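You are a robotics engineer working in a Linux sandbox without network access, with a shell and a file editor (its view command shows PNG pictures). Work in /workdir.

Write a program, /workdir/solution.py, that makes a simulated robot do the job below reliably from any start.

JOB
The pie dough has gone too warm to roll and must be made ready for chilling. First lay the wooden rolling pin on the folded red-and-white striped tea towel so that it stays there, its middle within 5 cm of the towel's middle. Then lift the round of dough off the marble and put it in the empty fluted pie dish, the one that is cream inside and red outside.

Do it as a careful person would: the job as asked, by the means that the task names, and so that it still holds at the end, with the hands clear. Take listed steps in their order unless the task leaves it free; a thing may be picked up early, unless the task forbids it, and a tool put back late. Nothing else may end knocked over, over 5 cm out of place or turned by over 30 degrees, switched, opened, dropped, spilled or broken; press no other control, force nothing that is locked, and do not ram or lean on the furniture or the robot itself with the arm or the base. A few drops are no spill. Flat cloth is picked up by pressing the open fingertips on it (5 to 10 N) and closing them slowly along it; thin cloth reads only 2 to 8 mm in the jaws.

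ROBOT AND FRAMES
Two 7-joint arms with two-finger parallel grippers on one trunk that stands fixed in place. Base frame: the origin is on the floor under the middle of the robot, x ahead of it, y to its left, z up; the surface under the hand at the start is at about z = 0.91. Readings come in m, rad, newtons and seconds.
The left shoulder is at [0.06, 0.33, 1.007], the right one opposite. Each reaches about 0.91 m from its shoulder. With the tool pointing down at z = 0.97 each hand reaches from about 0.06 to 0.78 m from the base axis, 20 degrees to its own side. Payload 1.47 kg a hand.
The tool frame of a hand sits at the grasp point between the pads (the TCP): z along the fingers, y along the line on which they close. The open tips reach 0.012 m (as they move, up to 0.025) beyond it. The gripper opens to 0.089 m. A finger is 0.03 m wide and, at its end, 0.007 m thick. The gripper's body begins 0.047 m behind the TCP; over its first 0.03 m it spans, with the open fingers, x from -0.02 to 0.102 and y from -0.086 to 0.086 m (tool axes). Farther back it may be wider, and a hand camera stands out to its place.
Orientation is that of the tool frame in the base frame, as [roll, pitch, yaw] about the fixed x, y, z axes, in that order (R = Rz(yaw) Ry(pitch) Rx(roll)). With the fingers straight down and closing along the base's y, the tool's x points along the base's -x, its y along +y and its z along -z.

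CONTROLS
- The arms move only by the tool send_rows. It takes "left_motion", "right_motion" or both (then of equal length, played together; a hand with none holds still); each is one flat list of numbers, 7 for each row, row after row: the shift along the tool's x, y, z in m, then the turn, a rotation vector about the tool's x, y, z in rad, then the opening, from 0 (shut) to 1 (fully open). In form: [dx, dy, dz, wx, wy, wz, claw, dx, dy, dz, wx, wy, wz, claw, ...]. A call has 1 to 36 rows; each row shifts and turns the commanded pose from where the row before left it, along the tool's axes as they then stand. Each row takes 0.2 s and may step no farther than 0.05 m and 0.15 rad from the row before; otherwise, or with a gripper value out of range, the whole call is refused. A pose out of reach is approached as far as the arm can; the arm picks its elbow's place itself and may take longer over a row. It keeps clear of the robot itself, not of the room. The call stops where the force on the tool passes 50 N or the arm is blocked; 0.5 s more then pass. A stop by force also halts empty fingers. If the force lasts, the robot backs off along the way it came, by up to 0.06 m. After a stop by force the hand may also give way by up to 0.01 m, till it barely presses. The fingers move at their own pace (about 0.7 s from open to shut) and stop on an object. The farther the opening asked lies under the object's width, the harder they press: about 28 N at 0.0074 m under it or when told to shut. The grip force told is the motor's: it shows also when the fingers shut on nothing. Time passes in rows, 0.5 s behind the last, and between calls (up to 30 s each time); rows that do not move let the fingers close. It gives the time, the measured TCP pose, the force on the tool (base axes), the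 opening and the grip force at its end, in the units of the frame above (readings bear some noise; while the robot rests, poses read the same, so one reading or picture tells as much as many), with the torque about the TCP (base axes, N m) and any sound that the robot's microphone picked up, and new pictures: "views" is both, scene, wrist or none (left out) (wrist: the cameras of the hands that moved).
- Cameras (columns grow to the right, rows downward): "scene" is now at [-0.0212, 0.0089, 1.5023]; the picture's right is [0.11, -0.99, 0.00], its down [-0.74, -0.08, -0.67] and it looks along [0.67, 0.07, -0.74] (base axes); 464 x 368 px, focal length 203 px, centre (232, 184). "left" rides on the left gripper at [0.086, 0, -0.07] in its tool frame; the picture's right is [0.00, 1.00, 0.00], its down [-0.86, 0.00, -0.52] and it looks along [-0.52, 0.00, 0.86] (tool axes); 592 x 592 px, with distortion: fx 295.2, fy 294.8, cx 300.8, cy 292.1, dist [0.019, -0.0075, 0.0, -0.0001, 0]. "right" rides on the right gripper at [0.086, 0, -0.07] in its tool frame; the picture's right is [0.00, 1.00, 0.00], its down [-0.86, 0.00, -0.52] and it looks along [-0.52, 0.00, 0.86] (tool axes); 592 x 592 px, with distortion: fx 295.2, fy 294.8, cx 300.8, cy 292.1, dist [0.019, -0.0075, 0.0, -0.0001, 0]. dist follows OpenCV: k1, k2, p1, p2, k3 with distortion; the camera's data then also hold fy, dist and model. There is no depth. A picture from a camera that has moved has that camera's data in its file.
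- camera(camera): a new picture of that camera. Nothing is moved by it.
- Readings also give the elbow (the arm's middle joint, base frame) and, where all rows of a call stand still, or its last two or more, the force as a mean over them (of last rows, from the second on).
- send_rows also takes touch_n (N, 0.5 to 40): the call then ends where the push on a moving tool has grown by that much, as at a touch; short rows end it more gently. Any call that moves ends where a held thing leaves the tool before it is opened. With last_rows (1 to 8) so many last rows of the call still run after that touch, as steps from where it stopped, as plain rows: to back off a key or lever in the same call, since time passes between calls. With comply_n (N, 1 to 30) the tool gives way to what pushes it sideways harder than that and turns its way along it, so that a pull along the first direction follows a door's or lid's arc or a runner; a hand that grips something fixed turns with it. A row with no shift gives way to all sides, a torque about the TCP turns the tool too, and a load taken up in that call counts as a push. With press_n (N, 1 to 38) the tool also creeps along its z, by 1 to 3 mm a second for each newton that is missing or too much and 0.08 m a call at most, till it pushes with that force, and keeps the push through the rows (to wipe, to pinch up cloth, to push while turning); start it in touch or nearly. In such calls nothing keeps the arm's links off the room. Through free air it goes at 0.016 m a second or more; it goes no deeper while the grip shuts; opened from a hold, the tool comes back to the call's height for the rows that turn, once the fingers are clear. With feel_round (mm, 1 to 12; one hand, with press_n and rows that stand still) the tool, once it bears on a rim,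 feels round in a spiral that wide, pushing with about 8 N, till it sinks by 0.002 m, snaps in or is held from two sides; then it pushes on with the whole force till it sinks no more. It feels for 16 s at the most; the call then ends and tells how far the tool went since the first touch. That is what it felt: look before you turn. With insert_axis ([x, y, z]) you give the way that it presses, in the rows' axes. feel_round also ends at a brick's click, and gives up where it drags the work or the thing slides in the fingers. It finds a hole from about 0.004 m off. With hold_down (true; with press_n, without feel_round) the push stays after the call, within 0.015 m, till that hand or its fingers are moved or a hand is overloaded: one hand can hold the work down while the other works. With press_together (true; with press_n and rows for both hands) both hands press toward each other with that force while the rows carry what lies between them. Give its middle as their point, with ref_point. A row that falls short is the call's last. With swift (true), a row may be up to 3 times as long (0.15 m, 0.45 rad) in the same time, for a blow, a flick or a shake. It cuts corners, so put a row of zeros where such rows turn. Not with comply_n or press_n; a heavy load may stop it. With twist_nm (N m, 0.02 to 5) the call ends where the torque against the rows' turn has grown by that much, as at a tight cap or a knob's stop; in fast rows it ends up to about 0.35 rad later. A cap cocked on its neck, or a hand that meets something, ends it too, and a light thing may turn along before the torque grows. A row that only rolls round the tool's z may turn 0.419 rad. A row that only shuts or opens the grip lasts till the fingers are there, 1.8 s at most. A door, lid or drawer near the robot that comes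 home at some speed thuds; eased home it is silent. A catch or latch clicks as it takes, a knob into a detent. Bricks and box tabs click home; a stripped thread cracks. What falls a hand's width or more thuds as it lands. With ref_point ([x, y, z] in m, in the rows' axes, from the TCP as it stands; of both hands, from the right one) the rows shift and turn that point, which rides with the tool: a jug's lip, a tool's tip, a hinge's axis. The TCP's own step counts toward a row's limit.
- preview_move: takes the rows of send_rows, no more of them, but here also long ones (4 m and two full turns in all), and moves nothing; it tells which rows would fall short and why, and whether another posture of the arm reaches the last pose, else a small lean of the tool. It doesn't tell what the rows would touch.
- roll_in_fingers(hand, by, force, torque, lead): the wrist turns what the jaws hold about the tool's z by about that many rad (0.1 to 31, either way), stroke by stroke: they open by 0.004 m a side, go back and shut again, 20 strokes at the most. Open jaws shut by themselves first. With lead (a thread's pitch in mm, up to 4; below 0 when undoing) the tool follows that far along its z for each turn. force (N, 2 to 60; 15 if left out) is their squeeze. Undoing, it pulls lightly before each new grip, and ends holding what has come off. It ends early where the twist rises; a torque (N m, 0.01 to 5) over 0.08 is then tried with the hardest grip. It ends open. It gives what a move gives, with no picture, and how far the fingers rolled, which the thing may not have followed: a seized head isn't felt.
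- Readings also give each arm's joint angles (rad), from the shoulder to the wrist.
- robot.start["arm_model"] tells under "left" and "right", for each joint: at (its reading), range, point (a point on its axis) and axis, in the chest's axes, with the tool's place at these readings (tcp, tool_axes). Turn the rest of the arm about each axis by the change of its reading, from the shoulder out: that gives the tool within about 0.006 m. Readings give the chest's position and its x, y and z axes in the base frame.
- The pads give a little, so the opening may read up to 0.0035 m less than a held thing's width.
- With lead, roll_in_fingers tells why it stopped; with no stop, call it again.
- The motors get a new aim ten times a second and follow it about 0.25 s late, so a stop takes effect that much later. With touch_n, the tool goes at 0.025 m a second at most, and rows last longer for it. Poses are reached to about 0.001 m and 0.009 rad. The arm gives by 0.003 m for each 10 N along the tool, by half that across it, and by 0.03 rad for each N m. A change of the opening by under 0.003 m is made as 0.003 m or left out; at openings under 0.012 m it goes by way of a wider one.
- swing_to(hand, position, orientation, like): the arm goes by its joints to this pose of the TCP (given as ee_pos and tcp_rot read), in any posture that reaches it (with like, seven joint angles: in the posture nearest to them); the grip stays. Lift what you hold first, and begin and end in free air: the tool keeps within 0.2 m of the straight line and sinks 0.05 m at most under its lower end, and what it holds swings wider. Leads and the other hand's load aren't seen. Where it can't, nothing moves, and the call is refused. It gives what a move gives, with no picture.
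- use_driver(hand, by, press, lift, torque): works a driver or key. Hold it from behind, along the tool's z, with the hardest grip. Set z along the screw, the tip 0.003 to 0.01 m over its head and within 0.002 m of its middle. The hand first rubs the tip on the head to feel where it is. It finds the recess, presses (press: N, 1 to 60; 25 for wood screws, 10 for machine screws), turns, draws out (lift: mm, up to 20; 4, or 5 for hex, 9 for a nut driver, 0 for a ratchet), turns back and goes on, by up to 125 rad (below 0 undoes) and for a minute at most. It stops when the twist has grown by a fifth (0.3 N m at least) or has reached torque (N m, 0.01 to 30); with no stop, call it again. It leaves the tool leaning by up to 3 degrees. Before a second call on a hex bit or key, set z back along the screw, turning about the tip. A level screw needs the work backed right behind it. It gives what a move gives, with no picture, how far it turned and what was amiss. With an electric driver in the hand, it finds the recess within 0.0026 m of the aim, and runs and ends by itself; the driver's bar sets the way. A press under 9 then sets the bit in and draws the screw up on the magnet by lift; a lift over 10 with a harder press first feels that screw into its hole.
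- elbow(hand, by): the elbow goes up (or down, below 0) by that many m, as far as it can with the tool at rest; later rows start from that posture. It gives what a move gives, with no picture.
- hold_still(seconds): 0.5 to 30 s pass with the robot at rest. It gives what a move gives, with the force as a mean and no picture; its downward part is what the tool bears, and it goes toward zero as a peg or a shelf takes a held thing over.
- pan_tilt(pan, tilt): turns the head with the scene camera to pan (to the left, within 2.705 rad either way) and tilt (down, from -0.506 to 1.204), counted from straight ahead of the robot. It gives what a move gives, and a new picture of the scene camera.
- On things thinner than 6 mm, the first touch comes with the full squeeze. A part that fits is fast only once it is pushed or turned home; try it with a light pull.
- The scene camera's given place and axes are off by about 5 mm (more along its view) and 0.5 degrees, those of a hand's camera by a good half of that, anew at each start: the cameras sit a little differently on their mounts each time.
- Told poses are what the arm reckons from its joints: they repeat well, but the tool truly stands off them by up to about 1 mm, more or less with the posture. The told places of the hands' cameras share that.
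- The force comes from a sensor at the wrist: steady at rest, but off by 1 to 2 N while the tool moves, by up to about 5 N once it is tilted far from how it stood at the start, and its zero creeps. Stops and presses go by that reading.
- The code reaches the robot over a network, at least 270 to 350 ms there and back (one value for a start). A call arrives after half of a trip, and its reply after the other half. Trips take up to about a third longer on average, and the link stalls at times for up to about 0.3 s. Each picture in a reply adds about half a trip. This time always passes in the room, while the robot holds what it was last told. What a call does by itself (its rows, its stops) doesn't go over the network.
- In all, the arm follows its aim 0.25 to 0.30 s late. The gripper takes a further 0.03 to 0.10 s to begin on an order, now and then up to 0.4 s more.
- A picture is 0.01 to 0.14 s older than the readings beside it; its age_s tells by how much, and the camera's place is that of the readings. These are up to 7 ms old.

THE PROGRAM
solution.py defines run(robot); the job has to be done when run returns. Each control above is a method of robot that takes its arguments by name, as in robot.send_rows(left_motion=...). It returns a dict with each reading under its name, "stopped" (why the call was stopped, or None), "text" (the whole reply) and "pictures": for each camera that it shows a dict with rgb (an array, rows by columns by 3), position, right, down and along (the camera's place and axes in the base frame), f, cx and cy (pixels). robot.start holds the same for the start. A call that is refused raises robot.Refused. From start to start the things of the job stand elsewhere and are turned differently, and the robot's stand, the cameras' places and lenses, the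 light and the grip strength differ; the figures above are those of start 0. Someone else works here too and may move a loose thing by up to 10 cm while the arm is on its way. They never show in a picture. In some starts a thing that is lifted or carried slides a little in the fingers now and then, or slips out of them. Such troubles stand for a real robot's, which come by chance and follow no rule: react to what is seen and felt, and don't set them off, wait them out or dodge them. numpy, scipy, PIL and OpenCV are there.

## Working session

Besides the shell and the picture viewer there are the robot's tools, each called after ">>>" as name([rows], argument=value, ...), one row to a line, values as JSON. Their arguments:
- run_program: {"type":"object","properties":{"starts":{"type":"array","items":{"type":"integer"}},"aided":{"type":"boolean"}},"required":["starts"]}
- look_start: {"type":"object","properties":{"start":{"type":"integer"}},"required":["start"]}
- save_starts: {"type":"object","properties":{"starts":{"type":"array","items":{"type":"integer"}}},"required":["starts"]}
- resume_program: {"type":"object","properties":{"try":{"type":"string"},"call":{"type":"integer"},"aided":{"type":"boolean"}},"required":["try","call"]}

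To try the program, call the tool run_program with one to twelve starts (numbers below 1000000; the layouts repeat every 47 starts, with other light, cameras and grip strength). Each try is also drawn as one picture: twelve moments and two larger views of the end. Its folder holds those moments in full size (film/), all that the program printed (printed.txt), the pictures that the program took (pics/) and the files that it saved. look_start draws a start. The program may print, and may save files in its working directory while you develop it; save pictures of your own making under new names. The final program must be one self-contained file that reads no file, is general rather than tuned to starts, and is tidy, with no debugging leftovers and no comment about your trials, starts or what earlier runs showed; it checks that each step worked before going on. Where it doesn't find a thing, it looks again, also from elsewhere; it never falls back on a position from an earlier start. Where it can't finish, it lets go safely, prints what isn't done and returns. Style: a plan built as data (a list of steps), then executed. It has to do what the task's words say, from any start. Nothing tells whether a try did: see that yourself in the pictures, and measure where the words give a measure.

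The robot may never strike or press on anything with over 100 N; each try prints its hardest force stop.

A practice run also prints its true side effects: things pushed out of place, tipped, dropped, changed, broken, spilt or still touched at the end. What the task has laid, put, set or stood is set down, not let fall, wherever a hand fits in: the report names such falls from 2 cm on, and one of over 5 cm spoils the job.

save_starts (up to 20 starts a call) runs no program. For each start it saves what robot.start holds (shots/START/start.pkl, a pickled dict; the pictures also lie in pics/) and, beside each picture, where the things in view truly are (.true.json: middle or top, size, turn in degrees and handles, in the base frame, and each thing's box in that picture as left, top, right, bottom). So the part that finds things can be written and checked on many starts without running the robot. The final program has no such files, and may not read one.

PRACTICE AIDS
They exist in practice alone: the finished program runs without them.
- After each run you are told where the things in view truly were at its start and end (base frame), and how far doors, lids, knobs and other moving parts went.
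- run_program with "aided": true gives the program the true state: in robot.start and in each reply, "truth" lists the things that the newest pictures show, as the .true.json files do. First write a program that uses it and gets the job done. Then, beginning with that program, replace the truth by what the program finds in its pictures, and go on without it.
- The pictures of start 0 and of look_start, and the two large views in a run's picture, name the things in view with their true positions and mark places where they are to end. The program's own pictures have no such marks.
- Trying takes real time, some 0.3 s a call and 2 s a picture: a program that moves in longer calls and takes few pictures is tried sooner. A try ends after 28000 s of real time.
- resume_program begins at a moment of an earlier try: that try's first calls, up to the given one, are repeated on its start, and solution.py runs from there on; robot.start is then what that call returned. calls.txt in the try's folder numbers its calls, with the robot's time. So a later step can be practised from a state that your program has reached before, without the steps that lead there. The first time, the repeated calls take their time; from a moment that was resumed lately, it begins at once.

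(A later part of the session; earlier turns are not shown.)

View /workdir/dev/m1.png

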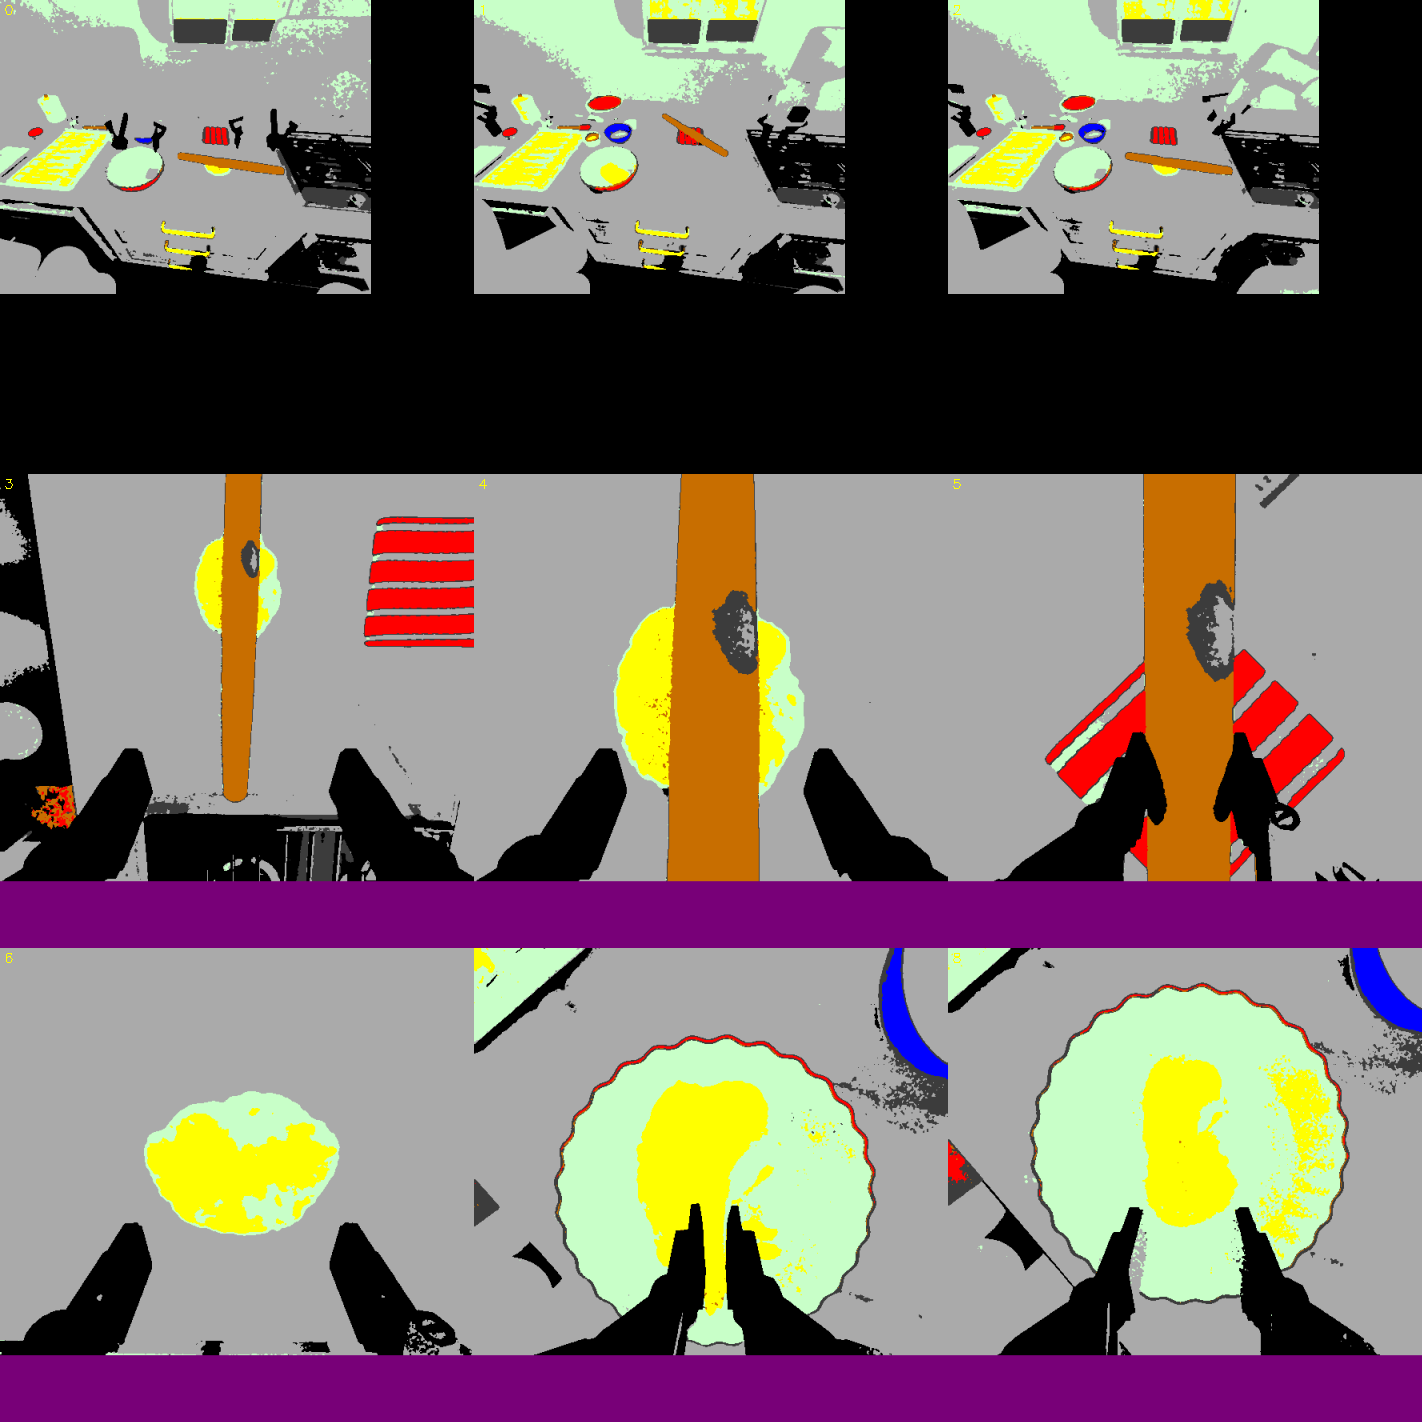

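```bash
cd /workdir && ls -la . dev src && cat src/a_head.py
```

```text
.:
total 40
drwxr-xr-x  8 agent agent 4096 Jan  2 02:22 .
drwxr-xr-x 22 root  root  4096 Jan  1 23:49 ..
drwxr-xr-x  2 agent agent 4096 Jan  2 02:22 dev
drwxr-xr-x  2 agent agent 4096 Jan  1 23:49 pics
drwxr-xr-x 11 agent agent 4096 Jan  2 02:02 runs
drwxr-xr-x 31 agent agent 4096 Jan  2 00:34 shots
-rw-r--r--  1 agent agent 5310 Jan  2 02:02 solution.py
drwxr-xr-x  2 agent agent 4096 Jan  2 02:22 src
drwxr-xr-x  3 agent agent 4096 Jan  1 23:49 start0

dev:
total 3184
drwxr-xr-x 2 agent agent    4096 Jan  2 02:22 .
drwxr-xr-x 8 agent agent    4096 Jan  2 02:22 ..
-rw-r--r-- 1 agent agent    1309 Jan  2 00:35 common.py
-rwxr-xr-x 1 agent agent     369 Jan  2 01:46 last.sh
-rw-r--r-- 1 agent agent    4308 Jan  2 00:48 lib0.py
-rw-r--r-- 1 agent agent  326539 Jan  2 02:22 m1.png
-rw-r--r-- 1 agent agent 2880099 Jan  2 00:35 m2.png
-rw-r--r-- 1 agent agent     811 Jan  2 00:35 mont.py
-rw-r--r-- 1 agent agent     777 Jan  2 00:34 summ.py
-rw-r--r-- 1 agent agent    1025 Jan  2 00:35 t1.py
-rw-r--r-- 1 agent agent     847 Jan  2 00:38 t2.py
-rw-r--r-- 1 agent agent    1471 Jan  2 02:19 t3.py
-rw-r--r-- 1 agent agent     955 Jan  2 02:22 t4.py

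src:
total 32
drwxr-xr-x 2 agent agent  4096 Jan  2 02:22 .
drwxr-xr-x 8 agent agent  4096 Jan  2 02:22 ..
-rw-r--r-- 1 agent agent  5432 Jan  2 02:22 a_head.py
-rw-r--r-- 1 agent agent 13551 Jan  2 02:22 b_vision.py
"""Lay the rolling pin on the tea towel, then put the round of dough in the pie dish.

The job is the list PLAN at the end of this file. Each goal in it has its steps and a
check; a step that goes wrong raises Setback, and the goal is begun again from a new look.
Lengths are in metres and angles in radians, in the robot's base frame.
"""
from collections import namedtuple

import cv2
import numpy as np
from scipy.optimize import least_squares
from scipy.spatial.transform import Rotation

deg = np.radians
UP = np.array([0.0, 0.0, 1.0])
HANDS = ("left", "right")

# Sizes of the things.
COUNTER = 0.91
PIN_HALF, PIN_RADIUS, PIN_END_RADIUS = 0.25, 0.0205, 0.0145
TOWEL_SIDE, TOWEL_TOP = 0.16, COUNTER + 0.017
DOUGH_RADIUS, DOUGH_TOP = 0.06, COUNTER + 0.018
DISH_RADIUS, DISH_FLOOR, DISH_RIM = 0.123, COUNTER + 0.008, COUNTER + 0.045

# Sizes of the robot.
JAWS = 0.0888
WRIST_BEHIND, WRIST_ASIDE, WRIST_REACH = 0.247, 0.076, 0.638
CAMERA_IN_TOOL = np.array([0.086, 0.0, -0.07])
CAMERA_PITCH = deg(31)
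GRIPPER_BODY_ROW = 0.86

# The map of the counter: rows run along x, columns along y.
CELL = 0.004
MAP_X, MAP_Y = np.meshgrid(np.arange(0.15, 1.25, CELL), np.arange(-0.8, 0.8, CELL), indexing="ij")
MAP_CORNER = np.array([MAP_X[0, 0], MAP_Y[0, 0]])


class Setback(Exception):
    """A step did not work out."""


# ---------------------------------------------------------------- geometry

def wrap(angle):
    return (angle + np.pi) % (2 * np.pi) - np.pi


def heading(azimuth, rise=0.0):
    return np.array([np.cos(azimuth) * np.cos(rise), np.sin(azimuth) * np.cos(rise), np.sin(rise)])


def bearing(vector):
    return np.arctan2(vector[1], vector[0])


def at_height(point, z):
    return np.array([point[0], point[1], z])


def apart(a, b):
    """Distance between two places, seen from above."""
    return float(np.hypot(a[0] - b[0], a[1] - b[1]))


def tool_axes(azimuth, pitch=0.0):
    """Hand with its camera toward `azimuth` and its fingers leaning that way by `pitch`."""
    x, z = heading(azimuth, pitch), heading(azimuth, pitch - np.pi / 2)
    return np.column_stack([x, np.cross(z, x), z])


def tip_length(opening):
    """How far the fingertips stand beyond the TCP; they swing on links as the jaws move."""
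    return np.sqrt(0.055 ** 2 - (opening / 2 - 0.009) ** 2) - 0.030


def tip_depth(opening, pitch):
    """How far the lowest corner of the fingertips lies under the TCP."""
    return tip_length(opening) * np.cos(pitch) + 0.015 * abs(np.sin(pitch))


class Arm:
    """Kinematics of one arm."""

    def __init__(self, start, hand):
        model, chest = start["arm_model"][hand], np.array(start["chest position"])
        self.readings, self.ranges = np.array(model["at"]), np.array(model["range"])
        self.points, self.tcp = np.array(model["point"]) + chest, np.array(model["tcp"]) + chest
        self.axes = np.array(model["axis"]) / np.linalg.norm(model["axis"], axis=1)[:, None]
        self.tool = np.array(model["tool_axes"]).T
        self.shoulder = self.points[0]

    def forward(self, angles):
        """TCP, tool axes, and each joint's place and axis."""
        turns = Rotation.from_rotvec(self.axes * (np.asarray(angles) - self.readings)[:, None]).as_matrix()
        turned, shifted, points, axes = np.eye(3), np.zeros(3), [], []
        for turn, point, axis in zip(turns, self.points, self.axes):
            points.append(turned @ point + shifted)
            axes.append(turned @ axis)
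            shifted = shifted + turned @ (point - turn @ point)
            turned = turned @ turn
        return turned @ self.tcp + shifted, turned @ self.tool, np.array(points), np.array(axes)

    def posture(self, position, axes):
        """Joint angles for a pose, with the elbow up and the last joint near its middle."""
        sense, azimuth = self.axes[0, 2], bearing(position - self.shoulder)
        angles = np.array([sense * azimuth, 0.4, 0, 1.3, 0, 1.4, sense * wrap(azimuth - bearing(axes[:, 0]))])
        for _ in range(120):
            tcp, tool, points, joint_axes = self.forward(angles)
            error = np.r_[position - tcp, 0.3 * Rotation.from_matrix(axes @ tool.T).as_rotvec()]
            if np.linalg.norm(error) < 1e-3:
                return angles
            jacobian = np.r_[np.cross(joint_axes, tcp - points).T, 0.3 * joint_axes.T]
            jacobian[:, 2] = 0
            step = jacobian.T @ np.linalg.solve(jacobian @ jacobian.T + 1e-4 * np.eye(6), error)
            angles = np.clip(angles + step * min(1, 0.3 / np.abs(step).max()), *self.ranges.T)
            angles[3] = max(angles[3], 0.42)
        return None

    def reaches(self, position, fingers):
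        """Whether TCP places (..., 3) can be had with the fingers pointing along `fingers`."""
        back = position - WRIST_BEHIND * fingers - self.shoulder
        along = np.sum(back * fingers, axis=-1)
        across = np.sqrt(np.maximum(np.sum(back * back, axis=-1) - along ** 2, 0))
        return np.hypot(along, across - WRIST_ASIDE) < WRIST_REACH

    def capsules(self, angles):
        """The arm as (end, end, radius), to blank it out of pictures."""
        tcp, tool, points, _ = self.forward(angles)
        flange = tcp - 0.15 * tool[:, 2]
        return [(points[0], points[2], 0.08), (points[2], points[3], 0.08), (points[3], points[4], 0.11),
                (points[4], points[6], 0.06), (points[6], flange, 0.06), (flange, tcp - 0.08 * tool[:, 2], 0.06)]
```

```bash
cd /workdir && cat src/b_vision.py
```

```text
# ---------------------------------------------------------------- seeing

def disc(radius):
    size = 2 * int(round(radius)) + 1
    return cv2.getStructuringElement(cv2.MORPH_ELLIPSE, (size, size))


def morph(mask, operation, radius):
    return cv2.morphologyEx(mask.astype(np.uint8), operation, disc(radius)) > 0


def grown(mask, radius):
    return morph(mask, cv2.MORPH_DILATE, radius)


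def closed(mask, radius):
    return morph(mask, cv2.MORPH_CLOSE, radius)


def opened(mask, radius):
    return morph(mask, cv2.MORPH_OPEN, radius)


def blobs(mask, least):
    """The connected parts of a mask that have at least so many cells."""
    count, labels, stats, _ = cv2.connectedComponentsWithStats(mask.astype(np.uint8))
    return [labels == i for i in range(1, count) if stats[i, cv2.CC_STAT_AREA] >= least]


def within(point, radius):
    return np.hypot(MAP_X - point[0], MAP_Y - point[1]) < radius


def spread(cells):
    """Middle, direction of the long axis, length and width of some cells of the map."""
    points = np.c_[MAP_X[cells], MAP_Y[cells]]
    axes = np.linalg.eigh(np.cov(points.T))[1][:, ::-1]
    low, high = np.percentile(points @ axes, [0.5, 99.5], axis=0)
    return axes @ (low + high) / 2, bearing(axes[:, 0]), *(high - low)


class View:
    """A picture, with its pixels sorted by their colour against that of the marble."""

    def __init__(self, picture, tint=None, capsules=(), on_hand=False):
        self.position = np.array(picture["position"], float)
        self.axes = np.array([picture["right"], picture["down"], picture["along"]], float)
        self.focal = np.array([picture["f"], picture.get("fy", picture["f"])])
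        self.centre = np.array([picture["cx"], picture["cy"]])
        self.radial = np.array(picture.get("dist", np.zeros(5)))[:2]
        self.lookups = {}

        rgb = cv2.GaussianBlur(np.asarray(picture["rgb"], np.float32), (0, 0), 0.8) + 6
        redness, yellowness = np.log(rgb[..., 0] / rgb[..., 1]), np.log(rgb[..., 1] / rgb[..., 2])
        light = cv2.max(cv2.max(rgb[..., 0], rgb[..., 1]), rgb[..., 2])
        self.robot = self.cover(capsules, light.shape)
        if on_hand:
            self.robot[int(GRIPPER_BODY_ROW * len(light)):] = True

        sample = self.on_map(~self.robot & (light < 245), COUNTER)[::3, ::3]
        colours = np.column_stack([self.on_map(layer, COUNTER)[::3, ::3][sample]
                                   for layer in (redness, yellowness, light)])
        self.tint, level = self.marble_colour(colours, tint)
        self.redness, self.yellowness = redness - self.tint[0], yellowness - self.tint[1]

        red, yellow = self.redness, self.yellowness
        self.dark = (light < 0.42 * level) & ~self.robot
        lit = ~self.dark & ~self.robot
        self.red = lit & (red > 0.2) & (yellow < 0.45 * red)
        self.wood = lit & ~self.red & (red > 0.095) & (yellow > 0.08) & (red > 0.58 * yellow)
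        self.cream = lit & (yellow > 0.05) & (red < 0.58 * yellow + 0.015) & (red > -0.02) & ~self.wood
        self.doughy = self.cream & (yellow > 0.145)
        self.marble = lit & (np.abs(red) < 0.06) & (np.abs(yellow) < 0.05)
        self.blue = lit & (yellow < -0.15)

    @staticmethod
    def marble_colour(colours, tint):
        """The commonest tint (the one next to `tint`, if that is known) and its brightness."""
        if len(colours) < 50:
            return (np.zeros(2) if tint is None else tint), 140.0
        colours = colours[colours[:, 2] > 0.45 * np.percentile(colours[:, 2], 90)]
        if tint is None:
            tint = np.median(colours[:, :2], axis=0)
        for _ in range(5):
            near = np.hypot(*(colours[:, :2] - tint).T) < 0.04
            if near.mean() < 0.1:
                return tint, float(np.median(colours[:, 2]))
            tint = colours[near, :2].mean(axis=0)
        return tint, float(np.median(colours[near, 2]))

    def bulge(self, plane):
        square = np.minimum(np.sum(plane * plane, axis=-1, keepdims=True), 4)
        return 1 + self.radial[0] * square + self.radial[1] * square ** 2

    def pixels(self, points):
        local = (points - self.position) @ self.axes.T
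        plane = local[..., :2] / np.maximum(local[..., 2:], 1e-4)
        return np.clip(plane * self.bulge(plane) * self.focal + self.centre, -1e4, 1e4)

    def rays(self, pixels):
        plane = seen = (pixels - self.centre) / self.focal
        for _ in range(3):
            plane = seen / self.bulge(plane)
        rays = np.c_[plane, np.ones(len(plane))] @ self.axes
        return rays / np.linalg.norm(rays, axis=1)[:, None]

    def cover(self, capsules, shape):
        mask = np.zeros(shape, np.uint8)
        for start, end, radius in capsules:
            for point in np.linspace(start, end, 10):
                depth = (point - self.position) @ self.axes[2]
                if depth > 1.2 * radius:
                    size = self.focal[0] * radius * np.linalg.norm(point - self.position) / depth ** 2
                    cv2.circle(mask, tuple(int(v) for v in self.pixels(point)), int(min(size, 400)), 1, -1)
        return mask > 0

    def on_map(self, layer, height):
        """A layer of the picture, laid on the map as if all of it were at that height."""
        if height not in self.lookups:
            cells = np.stack([MAP_X, MAP_Y, np.full_like(MAP_X, height)], axis=-1)
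            self.lookups[height] = self.pixels(cells).astype(np.float32)
        laid = cv2.remap(layer.astype(np.float32), self.lookups[height], None, cv2.INTER_LINEAR)
        return laid > 0.5 if layer.dtype == bool else laid


def best_place(evidence, shape, allowed):
    """Where a shape takes in the most evidence, and how much, as a share of its area."""
    score = cv2.filter2D(evidence, -1, shape / shape.sum(), borderType=cv2.BORDER_CONSTANT)
    score[~allowed] = -1
    peak = np.unravel_index(np.argmax(score), score.shape)
    best = (score > score[peak] - 0.01) & within((MAP_X[peak], MAP_Y[peak]), 0.06)
    return float(score[peak]), np.array([MAP_X[best].mean(), MAP_Y[best].mean()])


def search_area(near):
    return np.ones(MAP_X.shape, bool) if near is None else within(near, 0.16)


def find_towel(view, near=None, least=0.6):
    """Middle of the square with red stripes, of which the share `least` must be in sight."""
    red = view.on_map(view.red, TOWEL_TOP)
    marble = view.on_map(view.marble, TOWEL_TOP)
    redness = np.clip(view.on_map(view.redness, TOWEL_TOP), 0, 0.6)
    striped = np.zeros_like(red)
    for patch in blobs(closed(red, 0.016 / CELL), 60):
        inner = patch & ~grown(~patch, 2)
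        slopes = np.stack([slope[inner] for slope in np.gradient(redness)])
        if inner.sum() > 20:
            weak, strong = np.linalg.eigvalsh(slopes @ slopes.T)
            if strong > 2.5 * weak and red[patch].mean() < 0.95:
                striped |= patch
    evidence = striped.astype(np.float32) - (marble & ~striped)
    fits = []
    offsets = np.arange(-30, 31) * CELL
    x, y = np.meshgrid(offsets, offsets, indexing="ij")
    for turn in deg(np.arange(0, 90, 6)):
        extent = np.maximum(abs(x * np.cos(turn) + y * np.sin(turn)), abs(y * np.cos(turn) - x * np.sin(turn)))
        fits.append(best_place(evidence, (extent < TOWEL_SIDE / 2).astype(np.float32), search_area(near)))
    score, middle = max(fits, key=lambda fit: fit[0])
    return at_height(middle, TOWEL_TOP) if score > least else None


def find_dish(view, near=None, least=0.55):
    """Middle of the cream-coloured round as wide as the dish's rim."""
    dough = grown(opened(view.on_map(view.doughy, DISH_RIM), 1), 2)
    inside = view.on_map(view.cream, DISH_RIM) & ~dough
    outside = view.on_map(view.marble | view.red | view.blue, DISH_RIM) & ~dough
    evidence = inside.astype(np.float32) - (outside & ~closed(inside, 0.03 / CELL))
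    score, middle = best_place(evidence, disc(DISH_RADIUS / CELL).astype(np.float32), search_area(near))
    return at_height(middle, DISH_FLOOR) if score > least else None


Dough = namedtuple("Dough", "middle azimuth")


def find_dough(view, dish=None, near=None):
    """The compact patch of dough colour that lies on its own, or in the dish."""
    height = DOUGH_TOP - 0.006
    doughy, pale = view.on_map(view.doughy, height), view.on_map(view.cream, height)
    if dish is not None:
        pale &= doughy | ~dish_shadow(view, dish, height)
    wood = view.on_map(view.wood, height)
    marble = view.on_map(view.marble, height)
    pale = opened(pale, 1)
    pale |= closed(pale, 0.05 / CELL) & grown(wood, 1)
    found = []
    for patch in blobs(closed(pale, 2), 0.002 / CELL ** 2):
        middle, azimuth, length, width = spread(patch)
        around = grown(patch, 5) & ~grown(patch, 2) & ~wood
        if dish is not None:
            around &= ~dish_shadow(view, dish, height)
        alone = around.sum() < 60 or marble[around].mean() > 0.5
        if alone and 0.07 < length < 0.22 and 0.03 < width < 0.16 and doughy[patch & ~wood].mean() > 0.3:
            if near is None or apart(middle, near) < 0.2:
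                found.append((doughy[patch].sum(), Dough(at_height(middle, DOUGH_TOP), azimuth)))
    return max(found, key=lambda entry: entry[0])[1] if found else None


def dish_shadow(view, dish, height):
    """The cells at that height that the dish covers in this view."""
    scale = (view.position[2] - height) / (view.position[2] - DISH_RIM)
    return within(view.position + (dish - view.position) * scale, (DISH_RADIUS + 0.012) * scale)


class Pin(namedtuple("Pin", "middle azimuth rise")):
    """The rolling pin; its axis points toward `azimuth` and climbs by `rise`."""

    def toward(self, azimuth):
        """The same pin, counted from the end that makes it point about that way."""
        if np.cos(azimuth - self.azimuth) >= 0:
            return self
        return Pin(self.middle, wrap(self.azimuth + np.pi), -self.rise)

    def miss(self, origin, rays):
        """By how much rays from `origin` pass outside the pin; below 0 where they hit it."""
        axis, offset = heading(self.azimuth, self.rise), origin - self.middle
        slant = rays @ axis
        along = (offset @ axis - slant * (rays @ offset)) / np.maximum(1 - slant ** 2, 1e-6)
        depth = np.clip(along, -PIN_HALF, PIN_HALF) * slant - rays @ offset
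        depths = depth[:, None] + np.linspace(-0.024, 0.024, 13)
        points = offset + depths[..., None] * rays[:, None]
        along = np.abs(points @ axis)
        aside = np.sqrt(np.maximum(np.sum(points * points, axis=-1) - along ** 2, 0))
        taper = (PIN_RADIUS - PIN_END_RADIUS) * (np.minimum(along, PIN_HALF) / PIN_HALF) ** 2
        return np.maximum(aside - PIN_RADIUS + taper, along - PIN_HALF).min(axis=1)


def find_pin(view, near=None):
    """Rough place of the long wooden thing."""
    height = COUNTER + 0.03
    found = []
    for patch in blobs(closed(opened(view.on_map(view.wood, height), 1), 0.02 / CELL), 0.005 / CELL ** 2):
        middle, azimuth, length, width = spread(patch)
        if 0.3 < length < 0.62 and 0.025 < width < 0.08 and (near is None or apart(middle, near) < 0.25):
            found.append((length, Pin(at_height(middle, height), azimuth, 0.0)))
    return max(found, key=lambda entry: entry[0])[1] if found else None


def outline(view, pin, slack):
    """Rays along the free edges of the wood that lies within `slack` of that pin."""
    wood = closed(opened(view.wood, 1), 2)
    contours = cv2.findContours(wood.astype(np.uint8), cv2.RETR_EXTERNAL, cv2.CHAIN_APPROX_NONE)[0]
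    pixels = np.concatenate([np.zeros((0, 2), int)] + [c[:, 0] for c in contours if len(c) > 40])
    hidden = grown(view.robot | opened(view.dark, 2), 4)
    hidden[:3] = hidden[-3:] = hidden[:, :3] = hidden[:, -3:] = True
    rays = view.rays(pixels[~hidden[pixels[:, 1], pixels[:, 0]]][::2])
    return rays[np.abs(pin.miss(view.position, rays)) < slack]


def fit_pin(views, guess, slack=0.025, leeway=(0.03, 0.03, 0.01, 0.3, 0.1)):
    """Fit the tapered pin to its outline in the views; None where the two do not agree."""
    edges = [(view, outline(view, guess, slack)) for view in views]
    if min(len(rays) for _, rays in edges) < 40:
        return None
    start = np.r_[guess.middle, guess.azimuth, guess.rise]

    def misfit(values):
        pin = Pin(values[:3], *values[3:])
        return np.concatenate([pin.miss(view.position, rays) * view.focal[0] * (rays @ view.axes[2]) ** -1
                               / np.maximum((pin.middle[2] - view.position[2]) / rays[:, 2], 0.05) + 0.5
                               for view, rays in edges])

    values = start
    for softness in (4.0, 1.0):
        values = least_squares(lambda v: np.r_[misfit(v), (v - start) / leeway], values, loss="cauchy",
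                               f_scale=softness, x_scale=(0.01, 0.01, 0.01, 0.05, 0.05), max_nfev=20).x
    agreeing = np.mean(np.abs(misfit(values)) < 2.5)
    return Pin(values[:3], *values[3:]) if agreeing > 0.6 else None


def find_clutter(view, pin, towel):
    """Map of how far each cell is from the things that a low-held pin could knock."""
    height = DISH_RIM - 0.01
    wood = grown(view.wood, 2)
    things = opened(view.on_map((view.dark | view.blue | view.cream | view.red) & ~wood, height), 1)
    things = opened(closed(things, 0.012 / CELL), 0.012 / CELL)
    things &= ~within(towel, 0.14) | opened(closed(view.on_map(view.dark, height), 3), 3)
    things &= ~within(pin.middle, 0.15)
    return cv2.distanceTransform((~things).astype(np.uint8), cv2.DIST_L2, 5) * CELL
```

```bash
cd /workdir && cat dev/common.py dev/mont.py dev/last.sh dev/lib0.py dev/t4.py; cat solution.py
```

```text
import json,glob,pickle,numpy as np,cv2
def load(n):
    s=pickle.load(open(f'/workdir/shots/{n}/start.pkl','rb'))
    T={}
    for c in ('scene','left','right'):
        for t in json.load(open(f'/workdir/shots/{n}/pics/000_{c}.true.json'))['things']:
            T.setdefault(t['name'],t)
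    return s,T
def starts(): return sorted(int(p.split('/')[-1]) for p in glob.glob('/workdir/shots/*'))
def loadpic(path):
    p=json.load(open(path.replace('.png','.json')))
    p={k:(np.array(v) if isinstance(v,list) else v) for k,v in p.items()}
    p['rgb']=cv2.imread(path)[:,:,::-1].copy()
    return p
def project(p,X):
    d=np.asarray(X,float)-p['position']
    z=d@p['along']; z=np.where(z>1e-3,z,np.nan)
    x=d@p['right']/z;y=d@p['down']/z
    if 'dist' in p:
        k1,k2,p1,p2,k3=p['dist'];r2=x*x+y*y;g=1+k1*r2+k2*r2*r2+k3*r2**3
        g=np.where(r2<4,g,np.nan)
        x,y=x*g+2*p1*x*y+p2*(r2+2*x*x),y*g+p1*(r2+2*y*y)+2*p2*x*y
    return np.stack([p['f']*x+p['cx'],p.get('fy',p['f'])*y+p['cy']],-1)
def top(p,x0,x1,y0,y1,z=0.91,res=0.002):
    xs=np.arange(x1,x0,-res);ys=np.arange(y1,y0,-res)
    X,Y=np.meshgrid(xs,ys,indexing='ij')
    uv=np.nan_to_num(project(p,np.stack([X,Y,np.full_like(X,z)],-1)),nan=-10).astype(np.float32)
    return cv2.remap(p['rgb'],uv[...,0],uv[...,1],cv2.INTER_LINEAR)
import sys,cv2,numpy as np
def mont(files,out,cols=3,scale=1.0,labels=None):
    ims=[]
    for i,f in enumerate(files):
        im=cv2.imread(f) if isinstance(f,str) else f.copy()
        im=cv2.resize(im,None,fx=scale,fy=scale,interpolation=cv2.INTER_CUBIC if scale>1 else cv2.INTER_AREA)
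        l=labels[i] if labels else (f[-28:] if isinstance(f,str) else str(i))
        cv2.putText(im,str(l),(4,14),0,0.45,(0,255,255),1)
        ims.append(im)
    h=max(i.shape[0] for i in ims);w=max(i.shape[1] for i in ims)
    rows=-(-len(ims)//cols)
    M=np.zeros((rows*h,cols*w,3),np.uint8)
    for k,i in enumerate(ims):
        M[k//cols*h:k//cols*h+i.shape[0],k%cols*w:k%cols*w+i.shape[1]]=i
    cv2.imwrite(out,M)
if __name__=='__main__':
    mont(sys.argv[4:],sys.argv[1],int(sys.argv[2]),float(sys.argv[3]))
#!/bin/bash
# usage: last.sh  -> short print + montage of newest run
R=$(ls -d /workdir/runs/* | tail -1); echo $R
sed -E 's/ r \[[^]]*\]//; s/ q \[[^]]*\]//; s/ e \[[^]]*\]//; s/ STOP None//' $R/printed.txt | grep -v "^    err" | cut -c1-${2:-200} | head -${3:-60}
cd $R/pics; python3 /workdir/dev/mont.py /workdir/dev/m1.png 4 0.7 $(ls *_right.png | tail -n ${1:-4})
import numpy as np, cv2, json
from scipy.spatial.transform import Rotation as Rot
UP=np.array([0,0,1.])
def heading(a): return np.array([np.cos(a),np.sin(a),0.])
def tool(az,pitch=0.,roll=0.):
    """camera side toward az, fingers leaning toward az by pitch, rolled about the horizontal az axis"""
    u=heading(az)
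    z=-UP*np.cos(pitch)+u*np.sin(pitch); x=u*np.cos(pitch)+UP*np.sin(pitch)
    R=np.column_stack([x,np.cross(z,x),z])
    return Rot.from_rotvec(u*roll).as_matrix()@R
class Bot:
    def __init__(s,robot):
        s.r=robot;s.last=dict(robot.start);s.claw={'left':1.,'right':1.};s.truth={}
        s.note(robot.start)
    def note(s,rep):
        for k,v in rep.items(): s.last[k]=v
        tr=rep.get('truth')
        if tr:
            if isinstance(tr,dict): tr=tr.get('things',tr)
            for t in tr: s.truth[t['name']]=t
        return rep
    def pose(s,h):
        return np.array(s.last[h+'_ee_pos']),Rot.from_euler('xyz',s.last[h+'_tcp_rot']).as_matrix()
    def rows(s,h,way,step=.045,turn=.14,claw=None):
        p,R=s.pose(h);out=[]
        claw=s.claw[h] if claw is None else claw
        for q,Q in way:
            q=np.array(q,float)
            w=Rot.from_matrix(R.T@Q).as_rotvec()
            n=max(1,int(np.ceil(max(np.linalg.norm(q-p)/step,np.linalg.norm(w)/turn))))
            d=(q-p)/n;dR=Rot.from_rotvec(w/n).as_matrix()
            for i in range(n):
                out.append([*(R.T@d),*(w/n),claw]);R=R@dR
            p=q
        return out
    def send(s,h,rows,**kw):
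        for i in range(0,len(rows),36):
            k=dict(kw)
            if i+36<len(rows): k.pop('views',None)
            rep=s.note(s.r.send_rows(**{h+'_motion':[float(v) for r in rows[i:i+36] for v in r]},**k))
            s.claw[h]=rows[min(i+35,len(rows)-1)][6]
            if rep['stopped']: break
        s.show(h,rep)
        return rep
    def show(s,h,rep):
        print('t',rep['time'],h,'p',rep[h+'_ee_pos'],'r',rep[h+'_tcp_rot'],'F',rep[h+'_ft_force'],'M',rep[h+'_moment'],'w',rep[h+'_gripper_width'],'g',rep[h+'_grasp_force'],'q',rep[h+'_joint angles'],'e',rep[h+'_elbow'],'STOP',rep['stopped'])
        if rep['stopped'] and 'blocked' in rep['stopped']: raise SystemExit
    def go(s,h,way,step=.045,turn=.14,claw=None,**kw):
        rep=s.send(h,s.rows(h,way,step,turn,claw),**kw)
        p,R=s.pose(h)
        print('    err',(p-way[-1][0]).round(4),np.linalg.norm(Rot.from_matrix(R.T@way[-1][1]).as_rotvec()).round(3))
        return rep
    def grip(s,h,c,n=1,**kw):
        c0=s.claw[h]
        return s.send(h,[[0]*6+[c0+(c-c0)*(i+1)/n] for i in range(n)],**kw)
class Arm:
    def __init__(s,start,h):
        m=start['arm_model'][h]
        s.at=np.array(m['at']);s.rng=np.array(m['range']);s.P=np.array(m['point'])+np.array(start['chest position'])
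        s.A=np.array(m['axis']);s.A/=np.linalg.norm(s.A,axis=1)[:,None]
        s.t=np.array(m['tcp'])+np.array(start['chest position']);s.R=np.array(m['tool_axes']).T
        s.sign=s.A[0,2]
    def fk(s,q):
        Q=np.eye(3);o=np.zeros(3);P=[];A=[]
        for Qi,p,a in zip(Rot.from_rotvec(s.A*(q-s.at)[:,None]).as_matrix(),s.P,s.A):
            P.append(Q@p+o);A.append(Q@a)
            o=o+Q@(p-Qi@p);Q=Q@Qi
        return Q@s.t+o,Q@s.R,np.array(P),np.array(A)
    def ik(s,p,R):
        d=p-s.P[0];az=np.arctan2(d[1],d[0]);al=np.arctan2(R[1,0],R[0,0])
        q=np.array([s.sign*az,.4,0,1.3,0,1.4,s.sign*((az-al+np.pi)%(2*np.pi)-np.pi)])
        for i in range(100):
            t,Q,P,A=s.fk(q)
            e=np.r_[p-t,.3*Rot.from_matrix(R@Q.T).as_rotvec()]
            if np.linalg.norm(e)<5e-4: return q
            J=np.r_[np.cross(A,t-P).T,.3*A.T];J[:,2]=0
            dq=J.T@np.linalg.solve(J@J.T+1e-4*np.eye(6),e)
            q=np.clip(q+dq*min(1,.3/np.abs(dq).max()),s.rng[:,0],s.rng[:,1]);q[3]=max(q[3],.42)
        return None
def swing(b,h,p,R):
    p=np.array(p,float)
    q=Arm(b.r.start if 'arm_model' in b.r.start else b.last,h).ik(p,R)
    print('swing like',q.round(2))
    rep=b.note(b.r.swing_to(hand=h,position=p.tolist(),orientation=Rot.from_matrix(R).as_euler('xyz').tolist(),like=q.tolist()))
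    b.show(h,rep);return rep
def tip(w): return .012+np.sqrt(.055**2-(w/2-.009)**2)-.042
def dough(b):
    t=b.truth.get('pie dough');print('     dough',t['centre'],t['top_z'],t['corners'])
import sys,time;sys.path.insert(0,'dev')
from common import *
from mont import mont
exec(open('src/a_head.py').read()+open('src/b_vision.py').read())
def colour(v):
    im=np.zeros(v.red.shape+(3,),np.uint8)+60
    for m,c in ((v.marble,(170,170,170)),(v.dark,(0,0,0)),(v.robot,(120,0,120)),(v.red,(0,0,255)),(v.wood,(0,110,200)),(v.cream,(200,255,200)),(v.doughy,(0,255,255)),(v.blue,(255,0,0))): im[m]=c
    return im
if __name__=='__main__':
    ims=[]
    for f in ('004_start15/pics/000_scene','008_start15/pics/037_scene','004_start15/pics/004_scene','004_start15/pics/005_right','004_start15/pics/007_right','004_start15/pics/012_right','004_start15/pics/018_right','009_start15/pics/032_right','009_start15/pics/040_right'):
        p=loadpic('runs/'+f+'.png');t=time.time();v=View(p,None if 'scene' in f else np.array([0,-.02]),on_hand='scene' not in f);print(f,v.tint,time.time()-t)
        ims.append(colour(v))
    mont(ims,'dev/m1.png',3,.8)
import numpy as np, cv2, json
from scipy.spatial.transform import Rotation as Rot
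UP=np.array([0,0,1.])
def heading(a): return np.array([np.cos(a),np.sin(a),0.])
def tool(az,pitch=0.,roll=0.):
    """camera side toward az, fingers leaning toward az by pitch, rolled about the horizontal az axis"""
    u=heading(az)
    z=-UP*np.cos(pitch)+u*np.sin(pitch); x=u*np.cos(pitch)+UP*np.sin(pitch)
    R=np.column_stack([x,np.cross(z,x),z])
    return Rot.from_rotvec(u*roll).as_matrix()@R
class Bot:
    def __init__(s,robot):
        s.r=robot;s.last=dict(robot.start);s.claw={'left':1.,'right':1.};s.truth={}
        s.note(robot.start)
    def note(s,rep):
        for k,v in rep.items(): s.last[k]=v
        tr=rep.get('truth')
        if tr:
            if isinstance(tr,dict): tr=tr.get('things',tr)
            for t in tr: s.truth[t['name']]=t
        return rep
    def pose(s,h):
        return np.array(s.last[h+'_ee_pos']),Rot.from_euler('xyz',s.last[h+'_tcp_rot']).as_matrix()
    def rows(s,h,way,step=.045,turn=.14,claw=None):
        p,R=s.pose(h);out=[]
        claw=s.claw[h] if claw is None else claw
        for q,Q in way:
            q=np.array(q,float)
            w=Rot.from_matrix(R.T@Q).as_rotvec()
            n=max(1,int(np.ceil(max(np.linalg.norm(q-p)/step,np.linalg.norm(w)/turn))))
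            d=(q-p)/n;dR=Rot.from_rotvec(w/n).as_matrix()
            for i in range(n):
                out.append([*(R.T@d),*(w/n),claw]);R=R@dR
            p=q
        return out
    def send(s,h,rows,**kw):
        for i in range(0,len(rows),36):
            k=dict(kw)
            if i+36<len(rows): k.pop('views',None)
            rep=s.note(s.r.send_rows(**{h+'_motion':[float(v) for r in rows[i:i+36] for v in r]},**k))
            s.claw[h]=rows[min(i+35,len(rows)-1)][6]
            if rep['stopped']: break
        s.show(h,rep)
        return rep
    def show(s,h,rep):
        print('t',rep['time'],h,'p',rep[h+'_ee_pos'],'r',rep[h+'_tcp_rot'],'F',rep[h+'_ft_force'],'M',rep[h+'_moment'],'w',rep[h+'_gripper_width'],'g',rep[h+'_grasp_force'],'q',rep[h+'_joint angles'],'e',rep[h+'_elbow'],'STOP',rep['stopped'])
        if rep['stopped'] and 'blocked' in rep['stopped']: raise SystemExit
    def go(s,h,way,step=.045,turn=.14,claw=None,**kw):
        rep=s.send(h,s.rows(h,way,step,turn,claw),**kw)
        p,R=s.pose(h)
        print('    err',(p-way[-1][0]).round(4),np.linalg.norm(Rot.from_matrix(R.T@way[-1][1]).as_rotvec()).round(3))
        return rep
    def grip(s,h,c,n=1,**kw):
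        c0=s.claw[h]
        return s.send(h,[[0]*6+[c0+(c-c0)*(i+1)/n] for i in range(n)],**kw)
class Arm:
    def __init__(s,start,h):
        m=start['arm_model'][h]
        s.at=np.array(m['at']);s.rng=np.array(m['range']);s.P=np.array(m['point'])+np.array(start['chest position'])
        s.A=np.array(m['axis']);s.A/=np.linalg.norm(s.A,axis=1)[:,None]
        s.t=np.array(m['tcp'])+np.array(start['chest position']);s.R=np.array(m['tool_axes']).T
        s.sign=s.A[0,2]
    def fk(s,q):
        Q=np.eye(3);o=np.zeros(3);P=[];A=[]
        for Qi,p,a in zip(Rot.from_rotvec(s.A*(q-s.at)[:,None]).as_matrix(),s.P,s.A):
            P.append(Q@p+o);A.append(Q@a)
            o=o+Q@(p-Qi@p);Q=Q@Qi
        return Q@s.t+o,Q@s.R,np.array(P),np.array(A)
    def ik(s,p,R):
        d=p-s.P[0];az=np.arctan2(d[1],d[0]);al=np.arctan2(R[1,0],R[0,0])
        q=np.array([s.sign*az,.4,0,1.3,0,1.4,s.sign*((az-al+np.pi)%(2*np.pi)-np.pi)])
        for i in range(100):
            t,Q,P,A=s.fk(q)
            e=np.r_[p-t,.3*Rot.from_matrix(R@Q.T).as_rotvec()]
            if np.linalg.norm(e)<5e-4: return q
            J=np.r_[np.cross(A,t-P).T,.3*A.T];J[:,2]=0
            dq=J.T@np.linalg.solve(J@J.T+1e-4*np.eye(6),e)
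            q=np.clip(q+dq*min(1,.3/np.abs(dq).max()),s.rng[:,0],s.rng[:,1]);q[3]=max(q[3],.42)
        return None
def swing(b,h,p,R):
    p=np.array(p,float)
    q=Arm(b.r.start if 'arm_model' in b.r.start else b.last,h).ik(p,R)
    print('swing like',q.round(2))
    rep=b.note(b.r.swing_to(hand=h,position=p.tolist(),orientation=Rot.from_matrix(R).as_euler('xyz').tolist(),like=q.tolist()))
    b.show(h,rep);return rep
def tip(w): return .012+np.sqrt(.055**2-(w/2-.009)**2)-.042
def dough(b):
    t=b.truth.get('pie dough');print('     dough',t['centre'],t['top_z'],t['corners'])
def run(robot):
    b=Bot(robot);D=np.radians;h='right'
    d=np.array([0.562,-0.08,0.918]);G=tool(D(70))
    b.go(h,[(d+[0,0,.03],G)])
    rep=b.go(h,[((d[0],d[1],.932),G)],step=.002)
    b.send(h,[[0]*6+[1.]]*6+[[0]*6+[c] for c in np.linspace(1,.1,20)],press_n=7.5,views='wrist');dough(b)
    p,R=b.pose(h)
    P=tool(D(55),D(22))
    rows=b.rows(h,[(p+[0,0,.015],R),(p+[0,0,.045],R),(p+[0,0.02,.10],R),((.485,.27,1.04),P),((.48,.29,1.04),P)],step=.04)
    b.send(h,rows,views='wrist');dough(b)
    b.go(h,[((.48,.29,.97),P),((.48,.29,.958),P),((.48,.29,.95),P)],step=.025,views='wrist');dough(b)
    b.grip(h,.9,n=12,press_n=4,views='wrist');dough(b)
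    p,R=b.pose(h)
    b.go(h,[(p-R[:,2]*.07,R)],step=.02,views='wrist');dough(b)
    Q=R@Rot.from_rotvec([0,0,np.pi/2]).as_matrix()
    b.go(h,[(np.r_[p[:2],1.02],Q)],claw=.22,views='wrist');dough(b)
    b.go(h,[(np.r_[p[:2],.962],Q)],step=.01,views='wrist');dough(b)
    b.go(h,[(np.r_[p[:2],1.03]-[.02,.03,0],Q)],step=.02,views='wrist');dough(b)
```

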